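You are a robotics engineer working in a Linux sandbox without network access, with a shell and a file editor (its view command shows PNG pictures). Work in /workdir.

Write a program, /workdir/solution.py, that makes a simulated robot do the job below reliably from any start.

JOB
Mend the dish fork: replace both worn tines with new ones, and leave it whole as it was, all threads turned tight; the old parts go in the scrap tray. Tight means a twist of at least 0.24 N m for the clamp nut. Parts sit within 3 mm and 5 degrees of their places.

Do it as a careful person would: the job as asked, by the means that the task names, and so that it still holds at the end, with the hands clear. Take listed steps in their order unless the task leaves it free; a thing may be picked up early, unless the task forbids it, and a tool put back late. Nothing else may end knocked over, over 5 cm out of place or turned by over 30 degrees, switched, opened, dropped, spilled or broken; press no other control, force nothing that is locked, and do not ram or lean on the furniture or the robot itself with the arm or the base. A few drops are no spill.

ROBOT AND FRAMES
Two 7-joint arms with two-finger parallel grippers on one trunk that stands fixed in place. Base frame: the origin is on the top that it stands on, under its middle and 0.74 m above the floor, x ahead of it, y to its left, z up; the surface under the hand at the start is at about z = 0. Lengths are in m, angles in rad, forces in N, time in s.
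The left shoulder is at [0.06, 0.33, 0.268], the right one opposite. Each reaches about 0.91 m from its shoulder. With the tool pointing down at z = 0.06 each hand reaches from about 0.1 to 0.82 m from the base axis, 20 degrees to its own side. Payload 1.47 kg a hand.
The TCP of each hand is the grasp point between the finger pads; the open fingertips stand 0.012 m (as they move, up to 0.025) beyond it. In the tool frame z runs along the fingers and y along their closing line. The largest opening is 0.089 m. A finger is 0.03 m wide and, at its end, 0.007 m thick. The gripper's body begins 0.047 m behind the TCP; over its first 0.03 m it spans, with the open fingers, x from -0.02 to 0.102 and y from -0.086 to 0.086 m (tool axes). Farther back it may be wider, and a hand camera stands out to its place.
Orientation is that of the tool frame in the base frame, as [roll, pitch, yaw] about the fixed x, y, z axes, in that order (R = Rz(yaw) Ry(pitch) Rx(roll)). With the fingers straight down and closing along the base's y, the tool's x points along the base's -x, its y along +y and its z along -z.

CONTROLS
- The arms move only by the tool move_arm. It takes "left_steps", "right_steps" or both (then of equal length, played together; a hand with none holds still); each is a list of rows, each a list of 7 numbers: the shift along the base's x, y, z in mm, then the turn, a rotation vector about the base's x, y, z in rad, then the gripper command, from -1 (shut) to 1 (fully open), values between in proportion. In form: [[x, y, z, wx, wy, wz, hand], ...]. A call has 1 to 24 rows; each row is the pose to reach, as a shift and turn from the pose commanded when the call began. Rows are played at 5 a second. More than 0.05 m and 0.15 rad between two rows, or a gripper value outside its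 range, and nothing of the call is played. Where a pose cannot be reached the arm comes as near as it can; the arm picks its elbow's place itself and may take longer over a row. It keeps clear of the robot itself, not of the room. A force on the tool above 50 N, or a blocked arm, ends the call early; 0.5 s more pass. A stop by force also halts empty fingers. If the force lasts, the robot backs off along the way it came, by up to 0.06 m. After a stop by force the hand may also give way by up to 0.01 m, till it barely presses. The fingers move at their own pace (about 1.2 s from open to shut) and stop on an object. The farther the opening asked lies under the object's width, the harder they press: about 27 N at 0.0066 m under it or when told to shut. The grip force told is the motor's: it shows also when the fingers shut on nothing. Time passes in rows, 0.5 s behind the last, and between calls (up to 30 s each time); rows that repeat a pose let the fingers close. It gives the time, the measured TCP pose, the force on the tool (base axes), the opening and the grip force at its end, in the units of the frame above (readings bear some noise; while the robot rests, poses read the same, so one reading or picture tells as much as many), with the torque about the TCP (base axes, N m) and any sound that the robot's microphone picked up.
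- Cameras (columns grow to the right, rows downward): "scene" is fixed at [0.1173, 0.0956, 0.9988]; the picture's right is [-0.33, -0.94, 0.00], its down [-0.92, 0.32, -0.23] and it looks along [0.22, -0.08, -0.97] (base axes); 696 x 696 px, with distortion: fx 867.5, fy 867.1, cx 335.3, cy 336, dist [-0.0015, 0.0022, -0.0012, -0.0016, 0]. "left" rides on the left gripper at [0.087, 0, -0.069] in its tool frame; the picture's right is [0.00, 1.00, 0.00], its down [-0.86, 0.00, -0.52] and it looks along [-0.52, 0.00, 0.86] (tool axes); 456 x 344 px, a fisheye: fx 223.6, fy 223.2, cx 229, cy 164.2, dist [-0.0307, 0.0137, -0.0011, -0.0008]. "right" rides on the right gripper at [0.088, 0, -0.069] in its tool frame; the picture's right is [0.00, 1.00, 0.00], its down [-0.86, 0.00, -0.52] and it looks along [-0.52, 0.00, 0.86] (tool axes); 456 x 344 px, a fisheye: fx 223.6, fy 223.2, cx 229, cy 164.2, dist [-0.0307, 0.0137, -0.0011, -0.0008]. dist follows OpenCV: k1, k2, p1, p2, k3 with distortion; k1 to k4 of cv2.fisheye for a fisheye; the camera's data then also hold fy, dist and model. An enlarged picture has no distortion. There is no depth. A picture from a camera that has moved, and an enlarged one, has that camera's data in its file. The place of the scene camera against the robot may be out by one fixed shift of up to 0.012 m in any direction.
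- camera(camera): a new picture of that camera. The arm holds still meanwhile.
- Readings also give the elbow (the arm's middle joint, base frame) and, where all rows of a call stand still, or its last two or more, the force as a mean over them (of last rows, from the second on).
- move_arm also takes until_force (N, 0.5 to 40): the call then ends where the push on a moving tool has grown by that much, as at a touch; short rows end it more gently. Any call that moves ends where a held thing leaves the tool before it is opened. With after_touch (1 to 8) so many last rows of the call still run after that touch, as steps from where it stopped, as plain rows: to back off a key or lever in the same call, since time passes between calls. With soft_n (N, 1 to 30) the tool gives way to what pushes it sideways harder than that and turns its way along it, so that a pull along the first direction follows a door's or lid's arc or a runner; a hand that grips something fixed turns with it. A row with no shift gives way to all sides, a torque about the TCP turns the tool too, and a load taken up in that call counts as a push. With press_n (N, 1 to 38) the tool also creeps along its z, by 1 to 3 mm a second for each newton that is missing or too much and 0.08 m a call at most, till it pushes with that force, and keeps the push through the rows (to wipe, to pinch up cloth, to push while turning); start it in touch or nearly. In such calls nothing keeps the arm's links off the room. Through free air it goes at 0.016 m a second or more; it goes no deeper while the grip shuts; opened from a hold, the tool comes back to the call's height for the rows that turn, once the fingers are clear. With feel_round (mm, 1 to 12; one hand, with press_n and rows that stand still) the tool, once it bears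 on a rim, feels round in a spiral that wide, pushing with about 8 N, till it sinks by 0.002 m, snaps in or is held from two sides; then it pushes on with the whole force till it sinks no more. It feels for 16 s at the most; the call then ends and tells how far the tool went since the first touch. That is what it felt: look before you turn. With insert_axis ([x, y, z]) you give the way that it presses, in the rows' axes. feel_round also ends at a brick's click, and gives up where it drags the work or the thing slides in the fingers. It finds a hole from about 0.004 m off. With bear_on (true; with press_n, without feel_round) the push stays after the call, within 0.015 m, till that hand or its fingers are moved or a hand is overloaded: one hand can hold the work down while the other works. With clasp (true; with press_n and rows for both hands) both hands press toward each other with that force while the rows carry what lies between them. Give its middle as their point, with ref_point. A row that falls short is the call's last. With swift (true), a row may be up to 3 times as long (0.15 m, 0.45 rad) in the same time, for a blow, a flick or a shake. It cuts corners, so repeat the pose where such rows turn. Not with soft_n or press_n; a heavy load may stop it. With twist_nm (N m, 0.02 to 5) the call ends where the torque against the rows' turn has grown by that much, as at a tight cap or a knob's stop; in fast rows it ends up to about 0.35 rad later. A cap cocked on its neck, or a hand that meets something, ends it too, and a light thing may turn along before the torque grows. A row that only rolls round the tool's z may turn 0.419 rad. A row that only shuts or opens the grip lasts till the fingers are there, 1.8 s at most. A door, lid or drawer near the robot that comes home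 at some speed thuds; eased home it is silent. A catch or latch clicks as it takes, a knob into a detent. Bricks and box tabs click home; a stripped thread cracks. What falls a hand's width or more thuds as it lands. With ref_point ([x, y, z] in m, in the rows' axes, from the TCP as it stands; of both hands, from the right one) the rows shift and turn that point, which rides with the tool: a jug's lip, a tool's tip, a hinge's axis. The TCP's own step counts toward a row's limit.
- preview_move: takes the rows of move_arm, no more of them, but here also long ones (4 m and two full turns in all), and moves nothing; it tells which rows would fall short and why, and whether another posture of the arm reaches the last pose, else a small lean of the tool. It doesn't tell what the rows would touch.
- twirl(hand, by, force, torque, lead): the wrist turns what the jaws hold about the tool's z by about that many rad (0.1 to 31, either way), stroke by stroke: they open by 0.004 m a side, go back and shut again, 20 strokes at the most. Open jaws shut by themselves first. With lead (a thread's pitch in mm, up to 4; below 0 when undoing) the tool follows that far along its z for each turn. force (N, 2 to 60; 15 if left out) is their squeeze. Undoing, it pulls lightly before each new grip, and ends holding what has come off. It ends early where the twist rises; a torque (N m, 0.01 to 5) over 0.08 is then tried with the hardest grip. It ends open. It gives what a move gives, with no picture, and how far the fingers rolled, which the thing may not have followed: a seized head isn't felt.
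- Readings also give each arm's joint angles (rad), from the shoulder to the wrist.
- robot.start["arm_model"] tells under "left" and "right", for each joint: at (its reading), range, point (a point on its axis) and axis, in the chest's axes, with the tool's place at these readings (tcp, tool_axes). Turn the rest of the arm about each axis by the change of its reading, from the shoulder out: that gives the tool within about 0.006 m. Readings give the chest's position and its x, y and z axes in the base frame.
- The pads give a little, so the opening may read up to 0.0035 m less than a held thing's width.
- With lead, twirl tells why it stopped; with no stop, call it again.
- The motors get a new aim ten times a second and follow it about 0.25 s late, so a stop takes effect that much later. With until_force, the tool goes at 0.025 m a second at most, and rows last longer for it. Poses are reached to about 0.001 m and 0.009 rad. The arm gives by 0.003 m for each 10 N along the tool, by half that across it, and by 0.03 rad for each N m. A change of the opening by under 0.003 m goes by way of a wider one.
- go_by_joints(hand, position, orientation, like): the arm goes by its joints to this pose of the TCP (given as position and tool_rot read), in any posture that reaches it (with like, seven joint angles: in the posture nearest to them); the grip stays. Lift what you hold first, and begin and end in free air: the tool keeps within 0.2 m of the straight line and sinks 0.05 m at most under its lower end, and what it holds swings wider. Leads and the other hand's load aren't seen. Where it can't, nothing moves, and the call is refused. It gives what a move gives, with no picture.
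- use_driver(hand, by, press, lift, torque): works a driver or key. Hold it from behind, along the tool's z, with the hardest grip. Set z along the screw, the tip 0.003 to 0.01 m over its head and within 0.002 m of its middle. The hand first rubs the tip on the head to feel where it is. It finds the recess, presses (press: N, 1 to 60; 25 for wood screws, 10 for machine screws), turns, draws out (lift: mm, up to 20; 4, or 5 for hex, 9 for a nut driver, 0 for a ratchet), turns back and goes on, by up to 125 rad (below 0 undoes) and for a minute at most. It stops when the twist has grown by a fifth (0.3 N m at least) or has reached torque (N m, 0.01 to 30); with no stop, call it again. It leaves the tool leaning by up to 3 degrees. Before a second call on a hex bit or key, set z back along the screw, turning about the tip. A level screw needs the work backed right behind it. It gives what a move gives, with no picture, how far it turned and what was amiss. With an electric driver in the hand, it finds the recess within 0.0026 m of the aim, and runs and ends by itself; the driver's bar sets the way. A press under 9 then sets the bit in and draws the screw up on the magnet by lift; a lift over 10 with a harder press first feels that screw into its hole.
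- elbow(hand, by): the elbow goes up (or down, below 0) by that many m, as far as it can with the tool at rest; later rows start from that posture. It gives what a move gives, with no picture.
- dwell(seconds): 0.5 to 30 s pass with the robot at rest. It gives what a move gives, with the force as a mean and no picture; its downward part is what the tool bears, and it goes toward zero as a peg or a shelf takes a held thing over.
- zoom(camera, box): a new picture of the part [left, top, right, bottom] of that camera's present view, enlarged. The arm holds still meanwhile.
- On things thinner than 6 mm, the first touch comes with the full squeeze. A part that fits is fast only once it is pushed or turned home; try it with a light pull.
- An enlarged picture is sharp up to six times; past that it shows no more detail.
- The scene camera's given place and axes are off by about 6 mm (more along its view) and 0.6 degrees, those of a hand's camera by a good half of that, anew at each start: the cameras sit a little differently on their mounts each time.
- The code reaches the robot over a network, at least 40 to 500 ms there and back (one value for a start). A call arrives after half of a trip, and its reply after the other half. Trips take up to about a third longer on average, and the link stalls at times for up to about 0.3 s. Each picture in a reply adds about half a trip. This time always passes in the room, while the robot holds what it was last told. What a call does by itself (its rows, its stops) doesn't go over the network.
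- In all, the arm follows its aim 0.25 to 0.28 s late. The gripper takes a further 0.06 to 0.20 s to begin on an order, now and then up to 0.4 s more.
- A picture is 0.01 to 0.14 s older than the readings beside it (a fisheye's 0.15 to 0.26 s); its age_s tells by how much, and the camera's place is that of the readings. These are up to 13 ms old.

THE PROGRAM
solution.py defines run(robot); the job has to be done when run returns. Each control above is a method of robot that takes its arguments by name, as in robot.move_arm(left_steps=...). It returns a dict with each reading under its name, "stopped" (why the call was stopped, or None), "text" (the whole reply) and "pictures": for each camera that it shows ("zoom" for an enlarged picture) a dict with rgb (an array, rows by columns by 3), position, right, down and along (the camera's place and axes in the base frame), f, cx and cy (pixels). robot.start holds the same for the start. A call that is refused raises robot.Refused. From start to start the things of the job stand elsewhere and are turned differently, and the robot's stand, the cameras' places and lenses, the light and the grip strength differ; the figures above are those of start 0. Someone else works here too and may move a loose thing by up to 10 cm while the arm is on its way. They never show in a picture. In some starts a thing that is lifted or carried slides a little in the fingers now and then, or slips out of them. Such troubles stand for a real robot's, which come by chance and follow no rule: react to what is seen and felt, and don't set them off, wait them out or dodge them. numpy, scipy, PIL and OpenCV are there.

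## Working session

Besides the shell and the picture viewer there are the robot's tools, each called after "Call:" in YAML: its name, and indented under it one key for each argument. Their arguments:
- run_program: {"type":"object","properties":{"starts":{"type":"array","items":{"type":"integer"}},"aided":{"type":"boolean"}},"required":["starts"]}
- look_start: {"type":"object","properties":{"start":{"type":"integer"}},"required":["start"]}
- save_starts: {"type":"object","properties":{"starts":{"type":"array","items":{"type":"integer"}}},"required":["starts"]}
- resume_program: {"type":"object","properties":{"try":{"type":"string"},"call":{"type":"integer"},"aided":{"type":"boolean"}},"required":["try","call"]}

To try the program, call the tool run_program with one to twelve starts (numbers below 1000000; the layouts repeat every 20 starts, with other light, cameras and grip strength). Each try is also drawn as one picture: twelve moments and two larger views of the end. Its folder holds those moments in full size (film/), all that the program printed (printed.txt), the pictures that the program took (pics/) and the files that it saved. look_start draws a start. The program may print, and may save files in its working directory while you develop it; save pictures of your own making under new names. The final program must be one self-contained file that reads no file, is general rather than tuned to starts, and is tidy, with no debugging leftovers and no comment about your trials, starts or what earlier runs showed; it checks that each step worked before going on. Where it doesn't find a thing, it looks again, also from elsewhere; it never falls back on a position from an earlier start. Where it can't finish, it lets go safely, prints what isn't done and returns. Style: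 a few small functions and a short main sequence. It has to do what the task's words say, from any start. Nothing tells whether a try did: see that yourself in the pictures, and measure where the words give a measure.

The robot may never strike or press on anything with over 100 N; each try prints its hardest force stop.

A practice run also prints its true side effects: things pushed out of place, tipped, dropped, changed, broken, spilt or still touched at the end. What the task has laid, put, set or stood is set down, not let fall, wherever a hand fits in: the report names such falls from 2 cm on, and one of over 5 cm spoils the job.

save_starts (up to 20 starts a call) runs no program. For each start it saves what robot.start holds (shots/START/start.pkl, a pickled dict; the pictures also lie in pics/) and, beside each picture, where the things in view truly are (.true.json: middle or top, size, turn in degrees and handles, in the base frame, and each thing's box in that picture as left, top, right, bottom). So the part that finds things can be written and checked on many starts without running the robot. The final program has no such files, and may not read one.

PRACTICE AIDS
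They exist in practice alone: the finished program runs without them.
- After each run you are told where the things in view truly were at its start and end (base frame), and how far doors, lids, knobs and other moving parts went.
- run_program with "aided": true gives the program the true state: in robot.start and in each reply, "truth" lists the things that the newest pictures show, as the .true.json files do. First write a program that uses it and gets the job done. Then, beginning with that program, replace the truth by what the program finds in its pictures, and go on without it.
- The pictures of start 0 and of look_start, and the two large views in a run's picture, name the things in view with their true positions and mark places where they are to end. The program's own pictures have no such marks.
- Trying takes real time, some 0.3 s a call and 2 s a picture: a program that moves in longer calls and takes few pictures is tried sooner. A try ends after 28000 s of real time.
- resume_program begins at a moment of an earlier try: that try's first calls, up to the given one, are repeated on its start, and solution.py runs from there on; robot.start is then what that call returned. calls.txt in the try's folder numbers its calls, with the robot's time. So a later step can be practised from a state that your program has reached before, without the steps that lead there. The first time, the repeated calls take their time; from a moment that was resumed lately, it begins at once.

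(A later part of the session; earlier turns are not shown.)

```bash
cd /workdir; sed -n 720,1050p dev/main.py
```

```text
            self.move(at_height(goal, max(height, goal[2, 3])), opening)
            if abs(self.joints[1]) > 0.15 and abs(self.joints[2]) > 0.45:
                self.read(self.robot.elbow(hand=self.side, by=0.3))
        if abs(difference(goal, self.aim)[:3]).max() > 1 or opening not in (None, self.asked):
            self.move(goal, opening)

    def stretch(self, bearing, radius):
        """Goes by its joints to the plain posture with the elbow up, high over the table."""
        place = pose(*self.shoulder, 350, bearing) @ pose(radius)
        joints = [-np.sign(self.shoulder[1]) * bearing, 0, 0, 1.7, 0, 1.4, 0]
        with contextlib.suppress(self.robot.Refused):
            self.read(self.robot.go_by_joints(hand=self.side, position=(place[:3, 3] / 1000).tolist(),
                                              orientation=[np.pi, 0.0, bearing], like=joints))
            self.aim, self.cramped = self.tool, False
        self.check_load()

    def unwind(self):
        """Puts right an arm that has come to its limits, or rolled far round above or below its elbow."""
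        if self.cramped or abs(self.joints[2]) > 1.45 or abs(self.joints[4]) > 2.0:
            self.play(self.path(at_height(self.aim, 350), 22.0))
            self.stretch(np.clip(self.bearing(self.aim), -1.0, 0.5), 400)

    def park(self):
        """Swings out to its own side, with its elbow out of the other arm's way."""
        side = np.sign(self.shoulder[1])
        goal = pose(yaw=0.9 * side - self.bearing(self.aim)) @ self.aim
        goal[:3, 3] = apply(pose(*self.shoulder, 350, 0.9 * side), (290, 0, 0))
        self.rise(350)
        self.move(goal)
        self.stretch(1.8 * side, 520)

    def set_fingers(self, opening):
        self.asked = opening
        self.play([self.aim, self.aim])

    def let_go(self, opening):
        """Opens, and draws back along the fingers."""
        self.held = None
        self.set_fingers(opening)
        self.move(self.aim @ pose(z=-HOVER), stride=15.0)

    def grips(self, width):
        return abs(self.opening - width + 1) < 3.5 and self.squeeze > 8

    def check_load(self):
        part = self.held
        if part and not self.grips(part.grasp.width):
            self.held, self.asked = None, part.grasp.opening
            part.lost, part.pose = True, self.tool @ part.in_hand
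            raise Trouble(f"the {part.name} has left the fingers")

    def get_clear(self):
        self.play(self.path(self.aim @ pose(z=-30), 6.0), until_force=15)
        self.unwind()

    def twirl(self, turns, **options):
        reply = self.robot.twirl(hand=self.side, by=2 * np.pi * turns,
                                 lead=float(np.sign(turns)) * PITCH, **options)
        stopped = self.read(reply)
        self.aim, self.asked = self.tool, self.opening
        return stopped or ""

    def look(self, points=None):
        """A picture of the whole view, or an enlarged one that takes in the points."""
        if points is None:
            return View(self.robot.camera(camera=self.side)["pictures"][self.side], self)
        pixels = self.first_view.pixels(apply(inv(self.tool @ self.mount), points))
        first, last = np.array([[45, 2], [411, 290]])
        corners = [*np.clip(pixels.min(0), first, last - 40), *np.clip(pixels.max(0), first + 40, last)]
        return View(self.robot.zoom(camera=self.side, box=[int(v) for v in corners])["pictures"]["zoom"], self)


# ---------------------------------------------------------------- the parts

# The tool's pose in the part's frame, the part's width there, the opening to come with, how the part
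# is then to lie when set down (None for a grasp that fits it to the fork), and whether to turn it end over end.
Grasp = namedtuple("Grasp", "tool width opening lay end_over", defaults=[False])


def upright_grasps(width, opening, tip_height, places, yaws):
    """Grasps from above with the fingertips so high over the part's underside."""
    return [Grasp(pose(x, 0, tip_height + fingertip(width), yaw) @ DOWN, width, opening, None)
            for x in places for yaw in yaws]


def reach_in(shape, up, side, lean, lay, floor=2.0, shift=0.0):
    """Two grasps from the side up, leaning toward side, with the fingertips clear of both opposite faces."""
    closing, along = np.cross(up, side), -np.cos(lean) * up - np.sin(lean) * side
    size = shape.body[1] - shape.body[0]
    width, tip = abs(closing @ size), shape.body.mean(0) + up * abs(up @ size) / 2 + side * shift + 30 * along
    for face, share in [(up, np.sin(lean))] + [(side, np.cos(lean))] * int(lean > 0):
        tip = tip + face * max((shape.outer @ face).min() + floor + 15 * share - tip @ face, 0)
    for sign in (1, -1):
        tool = pose(*tip - fingertip(width) * along)
        tool[:3, :3] = np.column_stack([sign * np.cross(closing, along), sign * closing, along])
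        yield Grasp(tool, width, min(width + 11, WIDE_OPEN), lay)


class Part:
    """A loose part: its shape, where it was last seen, and the ways to grasp it."""

    def __init__(self, name, shape, placed, grasps=()):
        self.name, self.shape, self.pose, self.grasps = name, shape, placed, list(grasps)
        self.grasp = self.in_hand = None
        self.lost, self.misses = False, 0

    @property
    def middle(self):
        return apply(self.pose, self.shape.middle)

    def corners(self, margin, placed=None):
        outer = self.shape.outer + np.array([[-margin, -margin, 0], [margin, margin, 0]])
        return apply(self.pose if placed is None else placed, box_points(outer, 40.0))

    def off_place(self, goal):
        """Distance of its middle from where it belongs, and the angle that it is out."""
        return (np.linalg.norm(self.middle - apply(goal, self.shape.middle)),
                min(np.linalg.norm(difference(goal @ twin, self.pose)[3:]) for twin in self.shape.twins))

    def found_at(self, placed):
        """Takes the twin of a pose that is most nearly upright and turned as before."""
        self.lost = False
        self.pose = max((placed @ twin for twin in self.shape.twins), key=lambda frame: (
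            2 * abs(frame[2, :3]).max() + frame[2, 2] + 0.001 * np.trace(frame[:3, :3].T @ self.pose[:3, :3])))

    def ways(self, placed):
        """The grasps that lead on when it lies so, and those that only move it elsewhere."""
        shape, up = self.shape, face_up(placed)
        size = shape.body[1] - shape.body[0]
        sides = [side for side in FACES if side @ up == 0 and abs(np.cross(up, side) @ size) < 80]
        shifts = (0, 25, 50, 75, 100) if size[0] > 150 else (0,)
        moving = [grasp._replace(opening=min(grasp.width + gap, WIDE_OPEN)) for lean, gap, floor, shift, side
                  in itertools.product((0.0, 0.35, 0.7), (11, 6), (2.0, 7.0), shifts, sides)
                  for grasp in reach_in(shape, up, side, lean, shape.lying(up), floor, shift)]
        if up[2] > 0:
            return self.grasps, moving
        if shape is NEW_TINE and up[2] < 0:
            return [grasp._replace(end_over=True) for floor in (3.0, 6.5) for side in sides
                    for grasp in reach_in(shape, up, side, 0.9, shape.lying(up), floor, 100)], moving
        if size[0] > 150:
            # Set down half rolled over, a bar that lay on its side falls flat.
            rolled = pose(z=2) @ shape.lying(0.95 * up + FACES[2])
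            return [grasp._replace(opening=grasp.width + 6) for side in sides if up[1]
                    for grasp in reach_in(shape, up, side, 0.0, rolled, 12.5)], moving
        best = max(side[2] for side in sides)
        return [grasp for lean in np.radians([45, 30, 60]) for side in sides if side[2] == best
                for grasp in reach_in(shape, up, side, lean, shape.lying(side))], moving


def tine(name, shape, placed):
    grasps = [grasp for opening, tip in ((33, 1.5), (27, 1.5), (27, 7)) for grasp in
              upright_grasps(20, opening, tip, (70, 56, 84, 98), [0])
              + upright_grasps(20, opening, tip, (108, 94, 122, 136, 150), [np.pi])]
    return Part(name, shape, placed, grasps)


def yaw_spread(part):
    return np.pi / 12 if part.shape is NUT else 0.07


class Bench:
    """The fork, the parts around it and the hand that works on them."""

    def __init__(self, robot):
        self.hand, self.spare = Hand(robot, "left"), Hand(robot, "right")
        self.fork, self.room, self.parts, self.bad_places = None, None, [], []

    def solids(self, but=None):
        return [(self.fork, STAND)] + [(part.pose, part.shape.boxes) for part in self.parts
                                       if part is not but and part is not self.hand.held]

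    # ---- finding

    def overlook(self, point, count=4, height=SURVEY_Z):
        """Takes the camera over a point on the table, to one side of it after another."""
        hand, tools, stands = self.hand, [], grid(np.arange(160, 421, 20), np.arange(-300, 900, 20))
        own, other = (np.hypot(*(stands - arm.shoulder).T) for arm in (hand, self.spare))
        stands = stands[(own > 260) & (own < 600) & (other > 260)]
        for turn in np.pi * np.array([0, 0.5, 1, -0.5, 0.25, -0.75, -0.25, 0.75]):
            tool = pose(*point[:2], height, hand.bearing(pose(*point)) + np.pi / 2 + turn) \
                @ pose(20 - 0.45 * height) @ DOWN
            tool[:2, 3] = stands[np.hypot(*(stands - tool[:2, 3]).T).argmin()]
            tools.append(tool)
        for tool in [tool for tool in tools if hand.reaches(tool)][:count]:
            hand.travel(tool, None if hand.held else WIDE_OPEN)
            yield hand

    def glimpse_fork(self, view):
        """The fork's rough pose from its two worn tines and the hood at one end of them."""
        bars = Shape(tine_edges(), [TINE_BAR], box(0, 170, -10, 10, 0, 12), "tan")
        found = [bar @ pose(85) for bar in spot([view], bars, (300, 0), 600, SEAT_Z)]
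        for a, b in itertools.combinations(found, 2):
            along, across = apply(inv(a), b[:3, 3])[:2]
            if abs(abs(across) - 2 * TINE_Y) < 10 and abs(along) < 60:
                middle = a @ pose(along / 2, across / 2, -SEAT_Z)
                ends = [middle @ pose(yaw=yaw) @ pose(-114) for yaw in (0, np.pi)]
                white = [view.colours(level_grid(end[:, 3], 24, FORK_TOP, 3.0))["white"].mean() for end in ends]
                if max(white) > 0.3:
                    return ends[int(np.argmax(white))]
        return None

    def find_fork(self):
        later = (hand.look() for y in (0, 300, -300) for hand in self.overlook((300, y), 2))
        for view in itertools.chain([self.hand.first_view, self.spare.first_view], later):
            self.fork = self.glimpse_fork(view)
            if self.fork is not None:
                return
        raise Trouble("the fork was not found")

    def measure_fork(self):
        """Looks at the fork from all round: gives its exact pose and the camera's true mounting."""
        hand, shape, views, guesses = self.hand, whole_fork(), [], []
        for yaw, x, z in ((0, 10, 190), (-np.pi / 2, -30, 215), (-np.pi / 2, 110, 215),
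                          (np.pi / 2, -30, 215), (np.pi / 2, 110, 215), (np.pi, 30, 175)):
            tool = self.fork @ pose(x, 0, z, yaw) @ pose(-30) @ DOWN
            if hand.reaches(tool):
                hand.travel(tool, WIDE_OPEN)
                views.append(hand.look(apply(self.fork, box_points(shape.outer, 40.0))))
                spread = (10, 10, 0, 0, 0, 0.02) if guesses else (24, 14, 0, 0, 0, 0.07)
                self.fork = locate(views[-1], shape, self.fork, self.fork, spread)[0]
                guesses.append(locate(views[-1], shape, self.fork, self.fork, (6, 6, 9, 0, 0, 0.012))[0])
        self.fork, share = solve_mount(views, guesses, shape)
        if len(views) < 3 or share < 0.45:
            raise Trouble("the fork could not be measured")

    def survey(self):
        """Finds the new tines and the tray, and maps the free table."""
        centre, views = apply(self.fork, (90, 0, 0)), []
        for hand in itertools.chain(self.overlook(centre), self.overlook(apply(self.fork, (300, 0, 0)))):
            views.append(hand.look())
            tines, trays = spot(views, NEW_TINE, centre, 390, 0), spot(views, TRAY, centre, 600, 0)
            if len(views) >= 3 and len(tines) >= 2 and trays:
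                self.map_table(views, [(trays[0], [TRAY_BOX])] + [(placed, [TINE_BOX]) for placed in tines[:2]])
                return tines[:2], trays[0]
        raise Trouble("the new tines or the scrap tray were not found")

    def map_table(self, views, loose):
        """Makes room(points): the distance from all that is foreign to the job, taken to rise steeply."""
        cell = 4.0
        points = level_grid(self.fork[:, 3], 560, 0, cell)
        known = clearance(points.reshape(-1, 3), [(self.fork, [box(-100, 200, -72, 72, 0, 9)]), *loose]) < 20
        clear = np.any([view.colours(points)["table"] for view in views], 0) | known.reshape(points.shape[:2])
        room = cell * (distance_transform_edt(clear) - distance_transform_edt(~clear))
        self.room = lambda places: 0.3 * places[:, 2] + map_coordinates(
            room, (places - points[0, 0])[:, :2].T / cell, order=0, cval=-99)

    def inspect(self, part, spread):
        """Looks closely at where the part should lie; tells whether it is there."""
        view, pivot = self.hand.look(part.corners(14)), pose(*part.middle, heading(part.pose))
        shape, solids, guesses = part.shape, self.solids(part), [part.pose]
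        if len(shape.twins) == 1:
            guesses.append(pivot @ pose(yaw=np.pi) @ inv(pivot) @ part.pose)
        placed, share = max((locate(view, shape, guess, pivot, spread, solids) for guess in guesses), key=lambda fit:
                            align([view], shape, fit[0], (1.0, 0.7, 0.5), pivot, (2, 2, 2, 0, 0, 0.02), solids)[1])
        part.lost = share < 0.68
        part.pose = part.pose if part.lost else placed
        return not part.lost

    def scan(self, part, last, margin, wrong=()):
        """Rough poses of a part within margin of last, and the views from all sides that gave them."""
        shape, barred = part.shape, self.solids(part) + list(wrong)
        bounds = box(*np.ravel(shape.outer.T + [-margin, margin]))
        area = np.clip(apply(last, box_points(bounds, 30.0)), [-np.inf, -np.inf, 0], [np.inf, np.inf, 60])
        views = [hand.look(area) for hand in self.overlook(apply(last, shape.middle), 4, 210)]
        return views, hunt(views, shape, last, np.ptp(bounds, axis=0).max() / 2,
                           lambda points: (clearance(points, barred) == 0) | (self.room(points * [1, 1, 0]) < -12))

    def search(self, part):
        """Looks for a part that has fallen or been moved: where it last was, then ever wider around."""
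        wrong = []
        wide = (self.scan(part, pose(x, y) @ part.pose, 150, wrong)[1][0]
                for x, y in ((0, 0), (0, 0), (0, 200), (0, -200), (0, 0), (-150, 0), (150, 0)))
        for guess in itertools.chain([part.pose], wide):
            views, rough = self.scan(part, guess, 35)
            placed, share = best_fit(views, part.shape, [guess, *rough[:10]], self.solids(part))
            if share > 0.63:
                part.found_at(placed)
                self.hand.skyline = max(FORK_TOP, part.corners(0)[:, 2].max())
                return
            wrong.append((placed, [part.shape.outer]))
        raise Lost(f"the {part.name} was not found")

    # ---- planning

    def room_for(self, tool, opening, part):
        """Whether the arm can hold the open gripper there without touching anything but the part."""
        points = apply(tool, gripper_points(opening))
        return (self.hand.reaches(tool) and points[:, 2].min() > 0.5 and self.room(points).min() > 2
                and clearance(points, self.solids(part)).min() > 1.5
                and (tool[2, 2] < -0.98 or self.hand.can_lean(tool)))

    def usable(self, part, placed, grasps):
        if len(part.shape.twins) > 1:
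            grasps = sorted(grasps, key=lambda grasp: self.hand.wrist_turn(placed @ grasp.tool))
        for grasp in grasps:
            after = None if grasp.lay is None else apply(grasp.lay @ grasp.tool, gripper_points(grasp.width))
            if (after is None or after[:, 2].min() > 0.5) and self.room_for(placed @ grasp.tool, grasp.opening, part):
                yield grasp

    def grasps_for(self, part):
        return (grasp for way in part.ways(part.pose) for grasp in self.usable(part, part.pose, way))

    def choose_grasp(self, part):
        """The best grasp that there is room for, or the next one after each miss."""
        grasps = list(itertools.islice(self.grasps_for(part), part.misses + 1))
        if not grasps:
            raise Trouble(f"no room to grasp the {part.name}")
        return grasps[-1]

    def tool_for(self, part, goal):
        """A tool pose within reach that brings the held part to goal."""
        tools = [goal @ twin @ inv(part.in_hand) for twin in part.shape.twins if twin[2, 2] * goal[2, 2] > 0.99]
        return next((tool for tool in tools if self.hand.reaches(tool)), goal @ inv(part.in_hand))

    def free_place(self, part, lay, tools):
        """A clear spot near the fork where the held part can lie as in lay and be taken on from.

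        tools(goal) gives the poses of the tool that need room when it is set down at goal.
        """
        flat = part.shape.lying(face_up(lay))
        outline, onward = apply(flat, box_points(part.shape.outer, 15.0)) * [1, 1, 0], part.ways(flat)[0]
        column = np.vstack([outline + [0, 0, z] for z in (3, 30, 55)])
        things = [(self.fork, STAND), *self.bad_places] + [
            (other.pose, [other.shape.outer]) for other in self.parts if other is not part]
        shifts, turns = grid(*[np.arange(-300, 301, 20)] * 2), np.pi / 4 * np.array([0, 2, -2, 4, 1, -1, 3, -3])
        for (gap, leeway), turn in itertools.product(((38, 0), (24, 0), (24, 50), (15, 130)), turns):
            places = []
            for place in (pose(x, y) @ self.fork @ pose(yaw=turn) for x, y in shifts):
                room, radius = self.room(apply(place, outline)).min(), self.hand.radius(place)
                if (room > gap - 10 and 275 < radius < 570 + leeway and apart(place, pose()) > 155
                        and self.spare.radius(place) > 230 - leeway):
```

```bash
cd /workdir; sed -n 1050,1343p dev/main.py; cat dev/hooks.py
```

```text
                        and self.spare.radius(place) > 230 - leeway):
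                    places.append((apart(place, self.fork) - 2.5 * min(room, 95) + 2 * max(radius, 520), place))
            for _, place in sorted(places, key=lambda pair: pair[0]):
                if (clearance(apply(place, column), things).min() > gap
                        and all(self.room_for(tool, part.grasp.opening, part) for tool in tools(place @ lay))
                        and any(self.usable(part, place @ flat, onward))):
                    return place @ lay
        raise Trouble(f"no room to set down the {part.name}")

    # ---- handling

    def persist(self, step, *args):
        """Does a step; after a mishap the hand gets clear and the step begins anew."""
        for attempt in range(TRIES):
            try:
                if attempt:
                    self.hand.get_clear()
                return step(*args)
            except Trouble as trouble:
                if attempt == TRIES - 1 or isinstance(trouble, Lost):
                    raise

    def make_way(self, part):
        """Moves the nearest part that lies loose on the table away from one that it crowds."""
        gaps = {other: clearance(part.corners(0), [(other.pose, [other.shape.outer])]).min()
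                for other in self.parts if other is not part and other.grasps and abs(other.pose[2, 3]) < 1}
        other = min(gaps, key=gaps.get, default=None)
        if other and gaps[other] < 35 and other.misses < 2 and any(self.grasps_for(other)):
            self.set_aside(other)

    def approach(self, part):
        """Hovers empty-handed over the part's grasp until it is seen to lie right there."""
        if self.hand.held:
            self.put_down(self.hand.held)
        for _ in range(4):
            if part.lost:
                self.search(part)
            if part.misses > 1 or not any(self.grasps_for(part)):
                self.make_way(part)
            grasp, before = self.choose_grasp(part), part.middle
            self.hand.travel(part.pose @ grasp.tool @ pose(z=-HOVER), grasp.opening)
            if self.inspect(part, (8, 8, 0, 0, 0, yaw_spread(part))) and np.linalg.norm(part.middle - before) < 12:
                return self.choose_grasp(part)
        raise Trouble(f"the {part.name} could not be pinned down")

    def close_on(self, part, grasp):
        hand, tool = self.hand, part.pose @ grasp.tool
        hand.travel(tool @ pose(z=-HOVER), grasp.opening)
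        hand.settle(tool @ pose(z=-20 if grasp.lay is None else -40), within=0.7)
        way = difference(tool, hand.tool)[:3] @ tool[:3, 2]
        hand.play(hand.path(hand.aim @ pose(z=way), 4.0), until_force=5)
        if apply(inv(tool), hand.tool[:3, 3])[2] < -2.5:
            raise Trouble(f"the fingers met something on the way to the {part.name}")
        hand.set_fingers(grasp.width - PINCH)
        if not hand.grips(grasp.width):
            hand.set_fingers(grasp.opening)
            raise Trouble(f"the fingers missed the {part.name}")
        hand.held, part.grasp, part.in_hand = part, grasp, inv(hand.tool) @ part.pose

    def grab(self, part):
        """Takes the part as it lies and eases it up off its seat."""
        try:
            self.close_on(part, self.approach(part))
        except Trouble:
            part.misses, part.lost = part.misses + 1, True
            raise
        part.misses, self.hand.skyline = 0, FORK_TOP
        self.hand.rise(self.hand.aim[2, 3] + 28, stride=4.0)

    def pick(self, part):
        """Takes the part upright into the hand; one that has toppled is first stood up on the table."""
        for _ in range(5):
            if self.hand.held is not part:
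                self.grab(part)
            if part.grasp.lay is None:
                return
            self.put_down(part)
        raise Trouble(f"the {part.name} could not be stood up")

    def measure_held(self, part):
        """Sees how the part now lies between the fingers: slid, and perhaps tilted as well."""
        hand = self.hand
        guess, pivot = hand.tool @ part.in_hand, hand.tool @ pose(z=fingertip(part.grasp.width) - 6)
        view = hand.look(part.corners(14, guess))
        turn = np.pi / 12 if part.shape is NUT else 0.012
        level, tilted = (locate(view, part.shape, guess, pivot, (10, 1, 6, 0.07 * tilt, tilt, turn))
                         for tilt in (0.0, 0.15))
        placed, share = tilted if tilted[1] > level[1] + 0.05 else level
        for far in ((12, 1, 26, 0, 0, turn), (100, 1, 3, 0, 0, turn), (14, 0, 14, 0, 0.7, 0)):
            if share < 0.8:
                fit = locate(view, part.shape, guess, pivot, far)
                for _ in range(2):
                    fit = locate(view, part.shape, fit[0], pivot, (8, 1, 8, 0.03, 0.15, turn))
                placed, share = fit if fit[1] > share else (placed, share)
        if share > 0.62:
            part.in_hand = inv(hand.tool) @ placed

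    def set_down(self, part, goal, entry, slack, push=0.0, probes=1):
        """Carries the held part over goal and lowers it from just above the height entry.

        Where it stops over slack short, it feels its way in with push, or is tried a little to each side.
        """
        def short():
            if push and part.shape is HOOD:
                return not hand.snapped
            return hand.tool[2, 3] > tool[2, 3] + slack

        hand, tool = self.hand, self.tool_for(part, goal)
        goal = tool @ part.in_hand
        hand.travel(pose(z=entry + 22) @ tool)
        self.measure_held(part)
        tool = goal @ inv(part.in_hand)
        for beside in PROBES[:probes]:
            hand.settle(pose(*beside, entry + 3) @ tool, part.in_hand[:3, 3])
            hand.lower(tool[2, 3] - 3)
            if push and short():
                hand.press_home(push)
            if not short():
                part.pose, part.misses = goal, 0
                return
        part.misses += 1
        raise Trouble(f"the {part.name} did not go down into its place")

    def release(self, part):
        """Lets go of the part and looks at how it lies."""
        self.hand.let_go(part.grasp.opening)
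        if not self.inspect(part, (4, 4, 0, 0, 0, yaw_spread(part))):
            self.search(part)

    def turn_over(self, part):
        """Stands a tine that is held by one end on its other end, and draws it down flat, right side up."""
        hand, length, tip = self.hand, 190.0, pose(z=fingertip(part.grasp.width))
        by_lip = part.grasp.tool[0, 3] > part.shape.middle[0]
        last = pose(*part.shape.middle[:2], 3, np.pi * by_lip) @ pose(-85) @ DOWN
        arc = [last @ offset([1.35 * length * (np.cos(slope) - 1), 0, -length * np.sin(slope), 0, -0.75 * slope, 0])
               @ inv(tip) for slope in np.linspace(1.3, 0, 48)]
        goal = self.free_place(part, part.shape.lying(FACES[2]), lambda goal: [goal @ tool for tool in arc[::-9]])
        self.bad_places.append((goal, [part.shape.outer]))
        hand.travel(pose(z=25) @ goal @ arc[0])
        hand.lower(hand.aim[2, 3] - 45, force=3.0)
        higher = difference(hand.aim, goal @ arc[0])[2]
        hand.play([pose(z=higher * share) @ goal @ tool for share, tool in zip(np.linspace(1, 0, 48), arc)],
                  until_force=25)
        part.pose = goal
        hand.let_go(part.grasp.opening)
        self.search(part)

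    def put_down(self, part):
        if part.grasp.end_over:
            self.turn_over(part)
            return
        lay = part.shape.lying(FACES[2]) if part.grasp.lay is None else part.grasp.lay
        goal = self.free_place(part, lay, lambda goal: [self.tool_for(part, goal)])
        self.bad_places.append((goal, [part.shape.outer]))
        self.set_down(part, goal, 6, 5)
        self.bad_places.pop()
        self.release(part)

    # ---- the steps of the job

    def set_aside(self, part):
        self.pick(part)
        self.put_down(part)

    def scrap(self, part, tray):
        """Lays a worn tine in the tray, whichever side of it is up; one that has fallen in is laid anew."""
        hand = self.hand
        if part.lost:
            self.search(part)
        if not lies_in(part, tray) or part.misses < 2 and any(self.grasps_for(part)):
            if hand.held is not part:
                self.grab(part)
            hand.travel(self.tool_for(part, pose(z=110) @ self.bed(part, tray)))
            if not self.inspect(tray, (16, 16, 0, 0, 0, 0.2)):
                views = [hand.look() for _ in self.overlook(tray.middle, 2)]
                tray.pose = [*spot(views, TRAY, tray.middle, 300, 0), tray.pose][0]
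                raise Trouble("the scrap tray is not where it was seen")
            self.set_down(part, self.bed(part, tray), 30, 13)
            self.release(part)
        if not lies_in(part, tray):
            raise Trouble(f"the {part.name} is not in the scrap tray")

    def bed(self, part, tray):
        """A place along the tray for the held tine, clear of what is in there and easy to reach."""
        lay = part.shape.lying(face_up(DOWN @ part.in_hand))
        others = [(other.pose, other.shape.boxes) for other in self.parts if other not in (part, tray)]
        beds = [(rank, tray.pose @ pose(x, side * y, 4, yaw) @ lay)
                for rank, (x, y) in enumerate(((0, 22), (10, 22), (-10, 22), (10, 13), (-10, 13), (0, 32), (0, 0)))
                for side in (1, -1) for yaw in (0, np.pi)]

        def merit(rank, bed):
            tool, gap = bed @ inv(part.in_hand), clearance(part.corners(0, bed), others).min()
            return self.hand.reaches(tool), min(gap, 14), -rank, self.hand.radius(tool)

        return max(beds, key=lambda pair: merit(*pair))[1]

    def fit(self, part, goal, entry, slack, push=0.0):
        """Puts a part in its place on the fork; one that keeps missing is laid down and grasped anew."""
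        if self.hand.held is part and part.misses > 1:
            self.put_down(part)
        self.pick(part)
        self.set_down(part, goal, entry - goal[2, 3], slack, push, 1 if push else len(PROBES))
        self.release(part)
        distance, angle = part.off_place(goal)
        if distance > 2.0 or angle > 0.05:
            raise Trouble(f"the {part.name} sits {distance:.1f} mm out of place")
        if part.shape is HOOD and not self.hand.snapped:
            raise Trouble("the hood has not snapped on")

    def unscrew(self, nut):
        """Turns the nut off the stud; ends with it in the fingers."""
        hand, grasp = self.hand, self.approach(nut)
        tool = pose(*self.fork[:2, 3], nut.pose[2, 3], heading(nut.pose)) @ grasp.tool
        hand.settle(pose(z=20) @ tool)
        hand.settle(tool)
        for attempt in range(5):
            if "come off" in hand.twirl(-4.9, **({"torque": 1.0} if attempt == 0 else {})):
                hand.asked, hand.held = grasp.width - PINCH, nut
                nut.grasp, nut.in_hand = grasp, inv(grasp.tool)
                return
        nut.lost = True
        raise Trouble("the nut did not come off")

    def screw_on(self, nut):
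        """Sets the nut over the stud, turns it tight and sees that it is down on the plate."""
        hand, seat = self.hand, self.fork @ pose(z=NUT_Z)
        if nut.lost:
            self.search(nut)
        if hand.held is not nut and nut.off_place(seat)[0] < THREAD - 1:
            self.unscrew(nut)
        self.pick(nut)
        self.set_down(nut, pose(z=THREAD) @ seat, STUD_TOP - NUT_Z - THREAD, 2.5, push=8)
        hand.held, nut.pose, stopped = None, seat, ""
        for _ in range(5):
            stopped = stopped or hand.twirl(4.9, torque=TWIST)
        hand.let_go(nut.grasp.opening)
        if not self.inspect(nut, (0, 0, 9, 0, 0, np.pi / 12)):
            raise Trouble("the nut has come off the stud")
        if "torque asked for" not in stopped or nut.off_place(seat)[0] > 2.0:
            raise Trouble("the nut did not go down tight")

    def stand_down(self):
        """Puts down whatever is held and takes the hand up and clear."""
        hand, part = self.hand, self.hand.held
        for step in (lambda: hand.held and self.put_down(part),
                     lambda: hand.held and (hand.lower(20.0), hand.let_go(part.grasp.opening)),
                     lambda: hand.rise(SURVEY_Z)):
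            with contextlib.suppress(Trouble, hand.robot.Refused):
                step()


def lies_in(part, tray):
    corners = apply(inv(tray.pose), part.corners(0))
    return (abs(corners[:, :2]) < TRAY_BOX[1, :2]).all() and corners[:, 2].max() < 36


def plan(bench):
    """Looks the bench over; gives the steps of the job as (words, step, arguments)."""
    bench.persist(bench.spare.park)
    bench.find_fork()
    bench.persist(bench.measure_fork)
    new_poses, tray_pose = bench.persist(bench.survey)
    fork = bench.fork
    seats = [fork @ pose(0, y, SEAT_Z) for y in (-TINE_Y, TINE_Y)]
    hood = Part("hood", HOOD, fork @ pose(z=HOOD_Z), upright_grasps(55, 72, 31, [0], (np.pi / 2, -np.pi / 2)))
    nut = Part("nut", NUT, fork @ pose(z=NUT_Z), upright_grasps(31, 48, 4.5, [0], np.arange(12) * np.pi / 6))
    plate = Part("clamp plate", PLATE, fork @ pose(z=PLATE_Z), upright_grasps(76, WIDE_OPEN, 1.5, [0], (0, np.pi)))
    worn = [tine("worn tine", WORN_TINE, seat) for seat in seats]
    new = sorted((tine("new tine", NEW_TINE, placed) for placed in new_poses),
                 key=lambda part: abs(apply(inv(fork), part.middle)[1]))
    seats.sort(key=lambda seat: -apart(seat, new[1].pose))
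    tray = Part("scrap tray", TRAY, tray_pose)
    bench.parts = [hood, nut, plate, *worn, *new, tray]
    return [("take the hood off", bench.set_aside, hood),
            ("undo the nut", bench.unscrew, nut),
            ("set the nut aside", bench.set_aside, nut),
            ("take the clamp plate off", bench.set_aside, plate),
            *[("scrap a worn tine", bench.scrap, part, tray) for part in worn],
            *[("fit a new tine", bench.fit, part, seat, PIN_TOP, 7) for part, seat in zip(new, seats)],
            ("fit the clamp plate", bench.fit, plate, plate.pose, STUD_TOP, 3),
            ("turn the nut tight", bench.screw_on, nut),
            ("fit the hood", bench.fit, hood, hood.pose, NUT_Z + 18, 0, 22)]


def run(robot):
    bench, steps = Bench(robot), [("mend the fork",)]
    try:
        steps = plan(bench)
        while steps:
            bench.persist(*steps[0][1:])
            steps.pop(0)
    except (Trouble, robot.Refused) as trouble:
        print(f"Stopped: {trouble}. Not done: {', '.join(step[0] for step in steps)}.")
    bench.stand_down()


# ---- development hooks
import time as _time, pickle as _pickle, traceback as _tb
import builtins as _b
_LOG = open('log.txt', 'w')
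def print(*a): _b.print(*a, file=_LOG, flush=True)
np.set_printoptions(precision=2, suppress=True, linewidth=200)
_N = [0]; _T0 = _time.time(); _STATE = {'t': 0, 'truth': None}
def _ps(T): return f"({T[0,3]:.1f},{T[1,3]:.1f},{T[2,3]:.1f} yaw {np.degrees(heading(T)):.1f} up {T[2,:3]})"
def _name(shape): return next((k for k, v in globals().items() if v is shape), 'FORK')
def _draw(view, shape, placed, solids, tag):
    im = view.picture['rgb'][:, :, ::-1].copy()
    ed = view.visible(shape, placed, solids)
    if len(ed):
        e, nn, w = view.edges_near(ed, placed, 0.5)
        px = view.pixels(apply(inv(view.camera) @ placed, ed[:, :3]))
        for a, b, c in zip(px, e, w):
            ok = np.hypot(*(a - b)) < 0.45 * view.per_mm(ed,placed) and c > 0.1
            cv2.circle(im, tuple(np.round(a * 16).astype(int).tolist()), 14, (0, 255, 0) if ok else (0, 0, 255), -1, cv2.LINE_AA, 4)
    cv2.putText(im, tag, (3, im.shape[0] - 6), 0, 0.5, (0, 255, 255), 1)
    return im
def _pack(view):
    pic = dict(view.picture); pic['rgb'] = cv2.imencode('.png', pic['rgb'])[1]
    return dict(picture=pic, gripper=view.gripper, mount=view.hand.mount, table=view.hand.table)
_locate = locate
def locate(view, shape, guess, pivot, spread, solids=(), *a, **k):
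    t = _time.process_time(); placed, share = _locate(view, shape, guess, pivot, spread, solids, *a, **k)
    _N[0] += 1
    cv2.imwrite(f'fit_{_N[0]:03d}.jpg', _draw(view, shape, placed, solids, f'{_N[0]} {_name(shape)} {share:.2f}'))
    _pickle.dump(dict(_pack(view), shape=_name(shape), guess=guess, pivot=pivot, spread=spread, solids=list(solids), placed=placed, share=share, held=getattr(view.hand.held, 'name', None)), open(f'fit_{_N[0]:03d}.pkl', 'wb'))
    print(f'  fit {_N[0]} {_name(shape)} {_ps(placed)} share {share:.2f} d {difference(placed, guess) * [1,1,1,57.3,57.3,57.3]} cpu {_time.process_time() - t:.1f}')
    return placed, share
_scan = Bench.scan; _NAME = {'HOOD': 'fork hood', 'NUT': 'clamp nut', 'PLATE': 'clamp plate', 'NEW_TINE': 'new tine', 'WORN_TINE': 'worn tine'}
def _true(part, mid):
    ts = [t for t in _STATE['truth'] or [] if t['name'] == _NAME[_name(part.shape)]]
    return min(ts, key=lambda t: np.linalg.norm(1000 * np.array(t['centre']) - mid)) if ts else None
def _scan2(self, part, last, margin, wrong=()):
    views, rough = _scan(self, part, last, margin, wrong); _N[0] += 1; _STATE['scan'] = (views, _N[0]); _STATE['shares'] = []
    cv2.imwrite(f'hunt_{_N[0]:03d}.jpg', np.hstack([_draw(v, part.shape, rough[0], self.solids(part), f'{_N[0]}') for v in views]))
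    _pickle.dump(dict(views=[_pack(v) for v in views], shape=_name(part.shape), last=last, margin=margin, wrong=list(wrong), solids=self.solids(part), rough=rough[:12], truth=_STATE['truth']), open(f'hunt_{_N[0]:03d}.pkl', 'wb'))
    print(f'scan {_N[0]} {"wide" if margin > 60 else "close"} {_name(part.shape)} {apply(rough[0], part.shape.middle).round(0)}')
    return views, rough
Bench.scan = _scan2
_refine = refine
def refine(views, shape, rough, solids):
    placed, share = _refine(views, shape, rough, solids); _STATE['shares'].append(share)
    print(f'  refine {apply(placed, shape.middle).round(0)} up {placed[2, :3]} {share:.2f}'); return placed, share
_found = Part.found_at
def _found2(self, placed):
    _found(self, placed); t = _true(self, self.middle); views, n = _STATE['scan']
    cv2.imwrite(f'hunt_{n:03d}.jpg', np.hstack([_draw(v, self.shape, self.pose, (), f'{n}') for v in views]))
    print(f'FOUND {n} {self.middle.round(0)} tilt {np.degrees(np.arccos(np.clip(self.pose[2, 2], -1, 1))):.0f} s{max(_STATE["shares"]):.2f}' + (f' true {t["tilt"]} e{np.linalg.norm(1000 * np.array(t["centre"]) - self.middle):.0f}' if t else ''))
Part.found_at = _found2
_solve = solve_mount
def solve_mount(views, *a):
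    f, s = _solve(views, *a); print('  MOUNT fork', _ps(f), round(s, 2)); return f, s
_spot = spot
def spot(views, shape, *a):
    r = _spot(views, shape, *a); print('  spot', _name(shape), [_ps(p @ pose(shape.middle[0])) for p in r]); return r
class _Spy:
    def __init__(s, robot): s._r = robot; s.start = robot.start; s.Refused = robot.Refused; s.n = 0
    def __getattr__(s, name):
        def call(**k):
            r = getattr(s._r, name)(**k); s.n += 1
            if r.get('truth'): _STATE['truth'] = r['truth']
            if 't' in r and name not in ('camera', 'zoom'):
                _STATE['t'] = r['t']; h = k.get('hand') or ('left' if 'left_steps' in k else 'right')
                ex = [(l[:60] if 'force on the tool changed' in l else l[:220]) for l in r['text'].split('\n') if not l.startswith(('left_', 'right_', 'chest', 't:', 'truth', 'stops so far')) and 'joints allow' not in l]
                print(f"    #{s.n} {r['t']:.0f}s {name[:4]} {h[0]} {np.array(r[h+'_position'])*1000} rot {wrap(r[h+'_tool_rot'][0]-np.pi):.3f} {r[h+'_tool_rot'][1]:.3f} {r[h+'_tool_rot'][2]:.3f} o {r[h+'_opening']*1000:.1f} g {r[h+'_grasp_force']:.0f} F {r[h+'_contact_force']} Tz {r[h+'_torque'][2]} q {np.round(r[h+'_joint angles'],1).tolist()} ez {r[h+'_elbow'][2]:.2f}", {a: b for a, b in k.items() if 'steps' not in a and a != 'hand'} or '', ex or '')
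            return r
        return call
def _trace(cls, name):
    f = getattr(cls, name)
    def g(self, *a, **k):
        print(f'{name} {getattr(a[0], "name", "") if a else ""} [sim {_STATE["t"]:.0f} real {_time.time() - _T0:.0f}]'); r = f(self, *a, **k)
        if name == 'set_down': print(f'  down {a[0].name} short {(self.hand.tool @ a[0].in_hand)[2,3] - a[1][2,3]:.1f}')
        if name == 'fit': d, an = a[0].off_place(a[1]); print(f'OK {a[0].name} {d:.1f} {np.degrees(an):.1f}')
        if name == 'screw_on': print(f'OK nut z {a[0].pose[2,3]:.1f}')
        if name == 'close_on' and a[1].lay is not None: print(f'WAY {a[0].name} up {a[0].pose[2,:3].round(1)} to {a[1].lay[2,:3].round(1)} tool {self.hand.tool[2,:3].round(1)}')
        return r
    setattr(cls, name, g)
for _n in ('measure_fork', 'survey', 'close_on', 'set_down', 'search', 'unscrew', 'screw_on', 'set_aside', 'scrap', 'fit'):
    _trace(Bench, _n)
_ti = Trouble.__init__
def _tinit(self, *a):
    _ti(self, *a)
    _N[0] += 1; print('TROUBLE', _N[0], *a); _STATE['nt'] = _STATE.get('nt', 0) + 1
    if _STATE['nt'] > 30 or _time.time() - _T0 > 3600: raise RuntimeError('cut off')
    for c in ('left', 'scene'): cv2.imwrite(f'trouble_{_N[0]:03d}_{c}.jpg', _STATE['robot'].camera(camera=c)['pictures'][c]['rgb'][:, :, ::-1])
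Trouble.__init__ = _tinit
_run = run
def run(robot):
    _STATE['robot'] = _Spy(robot)
    try: globals().get('_scenario', _run)(_STATE['robot'])
    except Exception: print(_tb.format_exc())
    print(f'END sim {_STATE["t"]:.0f} real {_time.time() - _T0:.0f}')
```

```bash
cd /workdir; cat dev/hb.py dev/mc.py dev/ed.py; cat dev/sum.sh dev/show.sh; ls runs/029_start435 | head -20; grep -v "^    #\|^  fit\|^  refine" runs/029_start435/log.txt | cut -c1-160 | head -90
```

```text
from off import *
import json,functools
class R: pass
@functools.cache
def bench_of(run):
    s=int(run.split('start')[1]); r=R(); r.start=pickle.load(open(f'/workdir/shots/{s%20}/start.pkl','rb')); b=Bench(r); b.fork=true_fork(run)
    d=pickle.load(open(sorted(glob.glob(run+'/fit_*.pkl'))[12],'rb')); b.hand.mount=d['mount']; b.hand.table=d['table']
    vs=[]
    for f in sorted(glob.glob(run+'/pics/*_left.json'))[1:9]:
        p=json.load(open(f))
        if abs(p['position'][2]-0.359)>0.01 or p.get('model')!='fisheye' or len(vs)>=3: continue
        p['rgb']=cv2.imread(f[:-4]+'png')[:,:,::-1]; v=View(p,b.hand); v.tool=given(p)@inv(given(r.start['pictures']['left']))@b.hand.first_view.tool; vs.append(v)
    c=apply(b.fork,(90,0,0)); b.tines=spot(vs,NEW_TINE,c,390,0)[:2]; b.tray=spot(vs,TRAY,c,600,0)[0]
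    b.map_table(vs,[(b.tray,[TRAY_BOX])]+[(p,[TINE_BOX]) for p in b.tines]); return b
from hb import *
import time,collections
rng=np.random.default_rng(1); tot=collections.Counter()
def take(b,p):
    g=b.choose_grasp(p); p.grasp=g; p.in_hand=inv(g.tool); b.hand.held=p; return g
def put(b,p):
    if p.grasp.end_over: p.found_at(b.free_place(p,p.shape.lying(FACES[2]),lambda g:[])); b.hand.held=None; return
    goal=b.free_place(p,p.shape.lying(FACES[2]) if p.grasp.lay is None else p.grasp.lay,lambda g:[b.tool_for(p,g)]); p.found_at(b.tool_for(p,goal)@p.in_hand); b.hand.held=None
    if p.grasp.lay is not None: p.found_at(goal@inv(p.grasp.lay)@p.shape.lying(face_up(p.grasp.lay)))
Hand.can_lean=lambda s,t:True
for run in sys.argv[2:]:
    b=bench_of('../runs/'+run); f=b.fork
    b.find_fork=b.measure_fork=b.spare.park=lambda:None; b.survey=lambda:(b.tines,b.tray)
    plan(b); hood,nut,plate,w1,w2,n1,n2,tray=b.parts; t0=time.time()
    for p in (hood,nut,plate): take(b,p); put(b,p)
    print(run,[(p.middle[:2].round().tolist(),round(b.hand.radius(p.pose))) for p in (hood,nut,plate)],'%.0fs'%(time.time()-t0),flush=True)
    for k in range(int(sys.argv[1])):
        p=[hood,nut,plate,n1][k%4]; keep=p.pose
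        ups={hood:[2,0,0,1,5],nut:[2,5,0],plate:[2],n1:[2,2,1,5]}[p]
        while True:
            up=FACES[rng.choice(ups)]; s=rng.random(); c=s*p.middle[:2]+(1-s)*(apply(f,(89,0,0))[:2] if p is n1 else f[:2,3])+rng.normal(size=2)*45
            T=pose(*c,0,rng.uniform(-np.pi,np.pi) if p is not n1 else heading(f)+rng.normal()*0.5)@p.shape.lying(up); pts=apply(T,box_points(p.shape.outer,8))
            if clearance(pts,b.solids(p)+[(tray.pose,[TRAY_BOX])]).min()>1 and b.room(pts*[1,1,0]).min()>0: break
        p.found_at(T); n=0
        try:
            while take(b,p).lay is not None and n<6: put(b,p); n+=1
            tot[p.name,'ok' if n<6 else 'loop']+=1
        except Trouble as e:
            tot[p.name,'fail']+=1; print('   ',e,'step',n,'up',face_up(p.pose),p.middle.round(),'rel',apply(inv(f),p.middle).round(),'yaw %.0f'%np.degrees(heading(T@inv(p.shape.lying(up)))),'gap %.0f'%clearance(pts,b.solids(p)).min(),flush=True)
        b.hand.held=None; p.pose=keep
print(sorted(tot.items()))
P='/workdir/dev/main.py'
class Ed:
    def __enter__(s): s.s=open(P).read(); return s
    def __exit__(s,t,*a):
        if t is None: open(P,'w').write(s.s)
    def rep(s,a,b):
        assert s.s.count(a)==1,(s.s.count(a),a); s.s=s.s.replace(a,b)
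    def between(s,a,b,new):
        assert s.s.count(a)==1,(s.s.count(a),a)
        i=s.s.index(a); j=s.s.index(b,i); s.s=s.s[:i]+new+s.s[j:]
#!/bin/bash
for d in $(ls -dv /workdir/runs/$1_*); do echo -n "== $(basename $d): "; grep -hE "^(TROUBLE|END|OK|WAY|DROP|FAILED|Stopped|FOUND|scan.*wide)|crack|Error" $d/log.txt | grep -v "left the fingers" | sed -E 's/ rot .* ez [0-9.]+//; s/TROUBLE/T/; s/^scan ([0-9]+) wide.*/w\1/; s/^OK.*/ok/; s/^WAY.*/WAY/; s/FOUND/F/; s/ +/ /g; s/\[ /[/g; s/\. / /g; s/\.\]/]/g; s/-0([] ])/0\1/g; s/ the / /g; s/ of its place//; s/END sim/END/' | cut -c1-${2:-70} | tr '\n' '|' ; echo; done
#!/bin/bash
# show.sh run pattern before after
grep -B$3 -A$4 -m${5:-1} -E "$2" /workdir/runs/$1/log.txt | grep -v "^  refine" | sed -E "s/ q \[.*ez [0-9.]+//; s/ Tz [-0-9.]+//; s/ cpu [0-9.]+//; s/ +/ /g; s/stopped in row/row/; s/\(left hand\): the force on the tool changed/touch/; s/'stops so far[^']*'//; s/move l //; s/-0\.000/0/g; s/0\.000/0/g" | cut -c1-${6:-170}
calls.txt
film
film.png
fit_001.jpg
fit_001.pkl
fit_002.jpg
fit_002.pkl
fit_003.jpg
fit_003.pkl
fit_004.jpg
fit_004.pkl
fit_005.jpg
fit_005.pkl
fit_006.jpg
fit_006.pkl
fit_007.jpg
fit_007.pkl
fit_008.jpg
fit_008.pkl
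fit_009.jpg
  spot FORK ['(321.0,9.0,45.0 yaw 89.0 up [0. 0. 1.])']
  spot FORK ['(270.0,24.0,45.0 yaw 91.7 up [0. 0. 1.])', '(324.0,24.0,45.0 yaw 91.7 up [0. 0. 1.])']
measure_fork  [sim 9 real 18]
  MOUNT fork (296.0,-99.8,0.0 yaw 90.0 up [0. 0. 1.]) 0.73
survey  [sim 47 real 98]
  spot NEW_TINE ['(407.0,44.2,0.0 yaw 92.9 up [0. 0. 1.])', '(455.0,20.2,0.0 yaw 90.8 up [0. 0. 1.])', '(-67.0,200.2,0.0 yaw 88.8 up [0. 0. 1.])']
  spot TRAY ['(446.0,281.2,0.0 yaw 13.6 up [0. 0. 1.])']
  spot NEW_TINE ['(410.0,41.2,0.0 yaw 92.9 up [0. 0. 1.])', '(458.0,20.2,0.0 yaw 90.8 up [0. 0. 1.])', '(-64.0,200.2,0.0 yaw 88.8 up [0. 0. 1.])']
  spot TRAY ['(410.0,275.2,0.0 yaw 168.1 up [0. 0. 1.])']
  spot NEW_TINE ['(410.0,44.2,0.0 yaw 92.9 up [0. 0. 1.])', '(458.0,20.2,0.0 yaw 90.8 up [0. 0. 1.])', '(-61.0,233.2,0.0 yaw 90.8 up [0. 0. 1.])']
  spot TRAY ['(410.0,287.2,0.0 yaw 166.4 up [0. 0. 1.])']
set_aside hood [sim 75 real 167]
close_on hood [sim 82 real 175]
set_down hood [sim 93 real 189]
DROP hood [157. -81. 142.]
TROUBLE 14 the hood has left the fingers
set_aside hood [sim 102 real 204]
search hood [sim 102 real 204]
scan 15 close HOOD [ 164. -154.   28.]
FOUND 15 [ 164. -154.   28.] tilt 90 s0.85 true 90 e0
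close_on hood [sim 147 real 283]
WAY hood up [ 1. -0.  0.] to [1. 0. 0.] tool [ 0.  0. -1.]
set_down hood [sim 156 real 298]
  down hood short 0.4
close_on hood [sim 187 real 337]
WAY hood up [1. 0. 0.] to [ 0. -1.  0.] tool [ 0.7 -0.  -0.7]
set_down hood [sim 196 real 356]
  down hood short 3.2
close_on hood [sim 225 real 396]
WAY hood up [-0. -1.  0.] to [0. 0. 1.] tool [-0.5 -0.  -0.9]
set_down hood [sim 237 real 438]
  down hood short -0.4
close_on hood [sim 280 real 485]
set_down hood [sim 291 real 499]
DROP hood [295. 160. 142.]
TROUBLE 29 the hood has left the fingers
set_aside hood [sim 298 real 509]
search hood [sim 298 real 509]
scan 30 close HOOD [338. 147.  29.]
FOUND 30 [338. 146.  29.] tilt 0 s0.89 true 0 e1
set_aside new tine [sim 314 real 574]
close_on new tine [sim 336 real 594]
set_down new tine [sim 359 real 655]
DROP new tine [410.  47.  78.]
TROUBLE 33 the new tine has left the fingers
set_aside hood [sim 379 real 673]
search hood [sim 379 real 673]
scan 34 close HOOD [337. 147.  29.]
FOUND 34 [338. 147.  29.] tilt 0 s0.86 true 0 e1
close_on hood [sim 423 real 750]
WAY hood up [-0. -0.  1.] to [0. 0. 1.] tool [ 0.  0. -1.]
set_down hood [sim 432 real 790]
  down hood short 0.2
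close_on hood [sim 459 real 828]
set_down hood [sim 470 real 855]
  down hood short 0.1
unscrew nut [sim 488 real 878]
set_aside nut [sim 678 real 1118]
set_down nut [sim 678 real 1122]
  down nut short -0.7
set_aside clamp plate [sim 702 real 1164]
close_on clamp plate [sim 708 real 1177]
TROUBLE 48 the left hand did not arrive (None)
set_aside clamp plate [sim 715 real 1194]
search clamp plate [sim 715 real 1194]
scan 49 close PLATE [ 296. -100.   63.]
FOUND 49 [ 296. -100.   63.] tilt 0 s0.80 true 0 e1
close_on clamp plate [sim 754 real 1259]
TROUBLE 51 the left hand did not arrive (None)
set_aside clamp plate [sim 760 real 1269]
search clamp plate [sim 760 real 1269]
scan 52 close PLATE [ 296. -100.   64.]
FOUND 52 [ 296. -100.   63.] tilt 0 s0.90 true 0 e1
close_on clamp plate [sim 800 real 1333]
TROUBLE 54 the fingers met something on the way to the clamp plate
set_aside clamp plate [sim 806 real 1342]
search clamp plate [sim 806 real 1342]
scan 55 close PLATE [ 296. -100.   63.]
FOUND 55 [ 296. -100.   63.] tilt 0 s0.90 true 0 e1
close_on clamp plate [sim 842 real 1421]
TROUBLE 57 the fingers met something on the way to the clamp plate
set_aside clamp plate [sim 853 real 1436]
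search clamp plate [sim 853 real 1436]
scan 58 close PLATE [ 296. -100.   63.]
FOUND 58 [ 296. -100.   63.] tilt 0 s0.81 true 0 e1
close_on clamp plate [sim 885 real 1493]
TROUBLE 60 the fingers met something on the way to the clamp plate
set_aside clamp plate [sim 892 real 1502]
search clamp plate [sim 892 real 1502]
scan 61 close PLATE [ 295. -100.   63.]
```

```bash
cd /workdir; dev/show.sh 029_start435 "^set_down nut" 1 22 1 200; ls runs/029_start435/film
```

```text
set_aside nut [sim 678 real 1118]
set_down nut [sim 678 real 1122]
 #229 681s [ 297.1 -101.6 143.1] rot 0.006 -0.009 2.360 o 30.7 g 25 F [0.3, -1.1, -0.1] 
 #230 686s [597.5 201.1 143.3] rot -0.002 0.002 -0.002 o 30.7 g 25 F [-0.5, -0.3, -0.4] 
 #231 687s elbo l [597.2 201. 143.3] rot -0.002 0.002 0 o 30.7 g 25 F [-0.1, 0.9, 0.3] {'by': 0.3} ['left hand out of reach, approached as far as the arm can: row 1']
 #232 689s [595.3 200.7 56.7] rot 0 0.002 0 o 30.7 g 25 F [-0.1, 0.5, 0.3] 
 fit 44 NUT (595.2,200.7,26.6 yaw 179.5 up [ 0. -0. 1.]) share 0.92 d [-0.09 0.01 -0.96 -0. 0. -0.55]
 fit 45 NUT (595.2,200.7,26.7 yaw 179.4 up [ 0. -0. 1.]) share 0.92 d [-0.04 0.01 -0.93 0. -0.11 -0.6 ]
 #234 692s [595.4 199.3 38.5] rot -0.001 0.004 0.009 o 30.7 g 25 F [-0.4, 0.6, -0.5] {'until_force': 12} 
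 #235 693s [595.5 200.6 38.6] rot -0.001 0.004 0.009 o 30.7 g 25 F [-0.7, -0.4, -0.3] {'until_force': 12} 
 #236 694s [595.9 200.7 40.2] rot 0.003 -0.005 0.009 o 30.7 g 25 F [0.2, 0.7, 0.2] {'until_force': 12} 
 #237 695s [595.8 200.6 39.9] rot 0.005 -0.003 0.009 o 30.7 g 25 F [-0.4, 0.4, -0.1] {'until_force': 12} 
 #238 696s [595.8 200.5 38.5] rot 0.001 0.004 0.009 o 30.7 g 25 F [-0.7, -0.6, 0.0] {'until_force': 12} 
 #239 698s [596.3 200.1 29.4] rot 0.001 0.002 0.009 o 30.7 g 25 F [-1.4, 0.5, 3.6] {'until_force': 4.0} 
 down nut short -0.7
 #240 700s [596.6 200.1 27.3] rot 0.001 0.002 0.009 o 48.5 g 0 F [0.9, 0.7, -0.4] 
 #241 702s [594.9 198.5 86.7] rot -0.002 0 0.010 o 48.1 g 0 F [1.0, 0.3, -0.3] 
 fit 46 NUT (597.5,200.0,0.0 yaw 179.8 up [0. 0. 1.]) share 1.00 d [ 1.58 -0.16 0. 0. 0. -0.16]
set_aside clamp plate [sim 702 real 1164]
 #243 704s [597.8 200.2 138.1] rot -0.002 0 0.010 o 48.1 g 0 F [0.2, -0.5, -0.7] 
 #244 707s [297.2 -99.3 138.1] rot -0.002 -0.002 -1.571 o 88.7 g 0 F [-0.2, 0.9, 0.3] 
 #245 708s [296.8 -99.6 135. ] rot -0.002 -0.001 -1.567 o 88.7 g 0 F [0.2, 0.0, 0.1] 
 fit 47 PLATE (296.0,-99.3,57.0 yaw 90.1 up [0. 0. 1.]) share 1.00 d [0.03 0.46 0. 0. 0. 0.06]
close_on clamp plate [sim 708 real 1177]
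00_0s.png
01_47s.png
02_93s.png
03_144s.png
04_207s.png
05_294s.png
06_422s.png
07_679s.png
08_804s.png
09_890s.png
10_1011s.png
11_1100s.png
```

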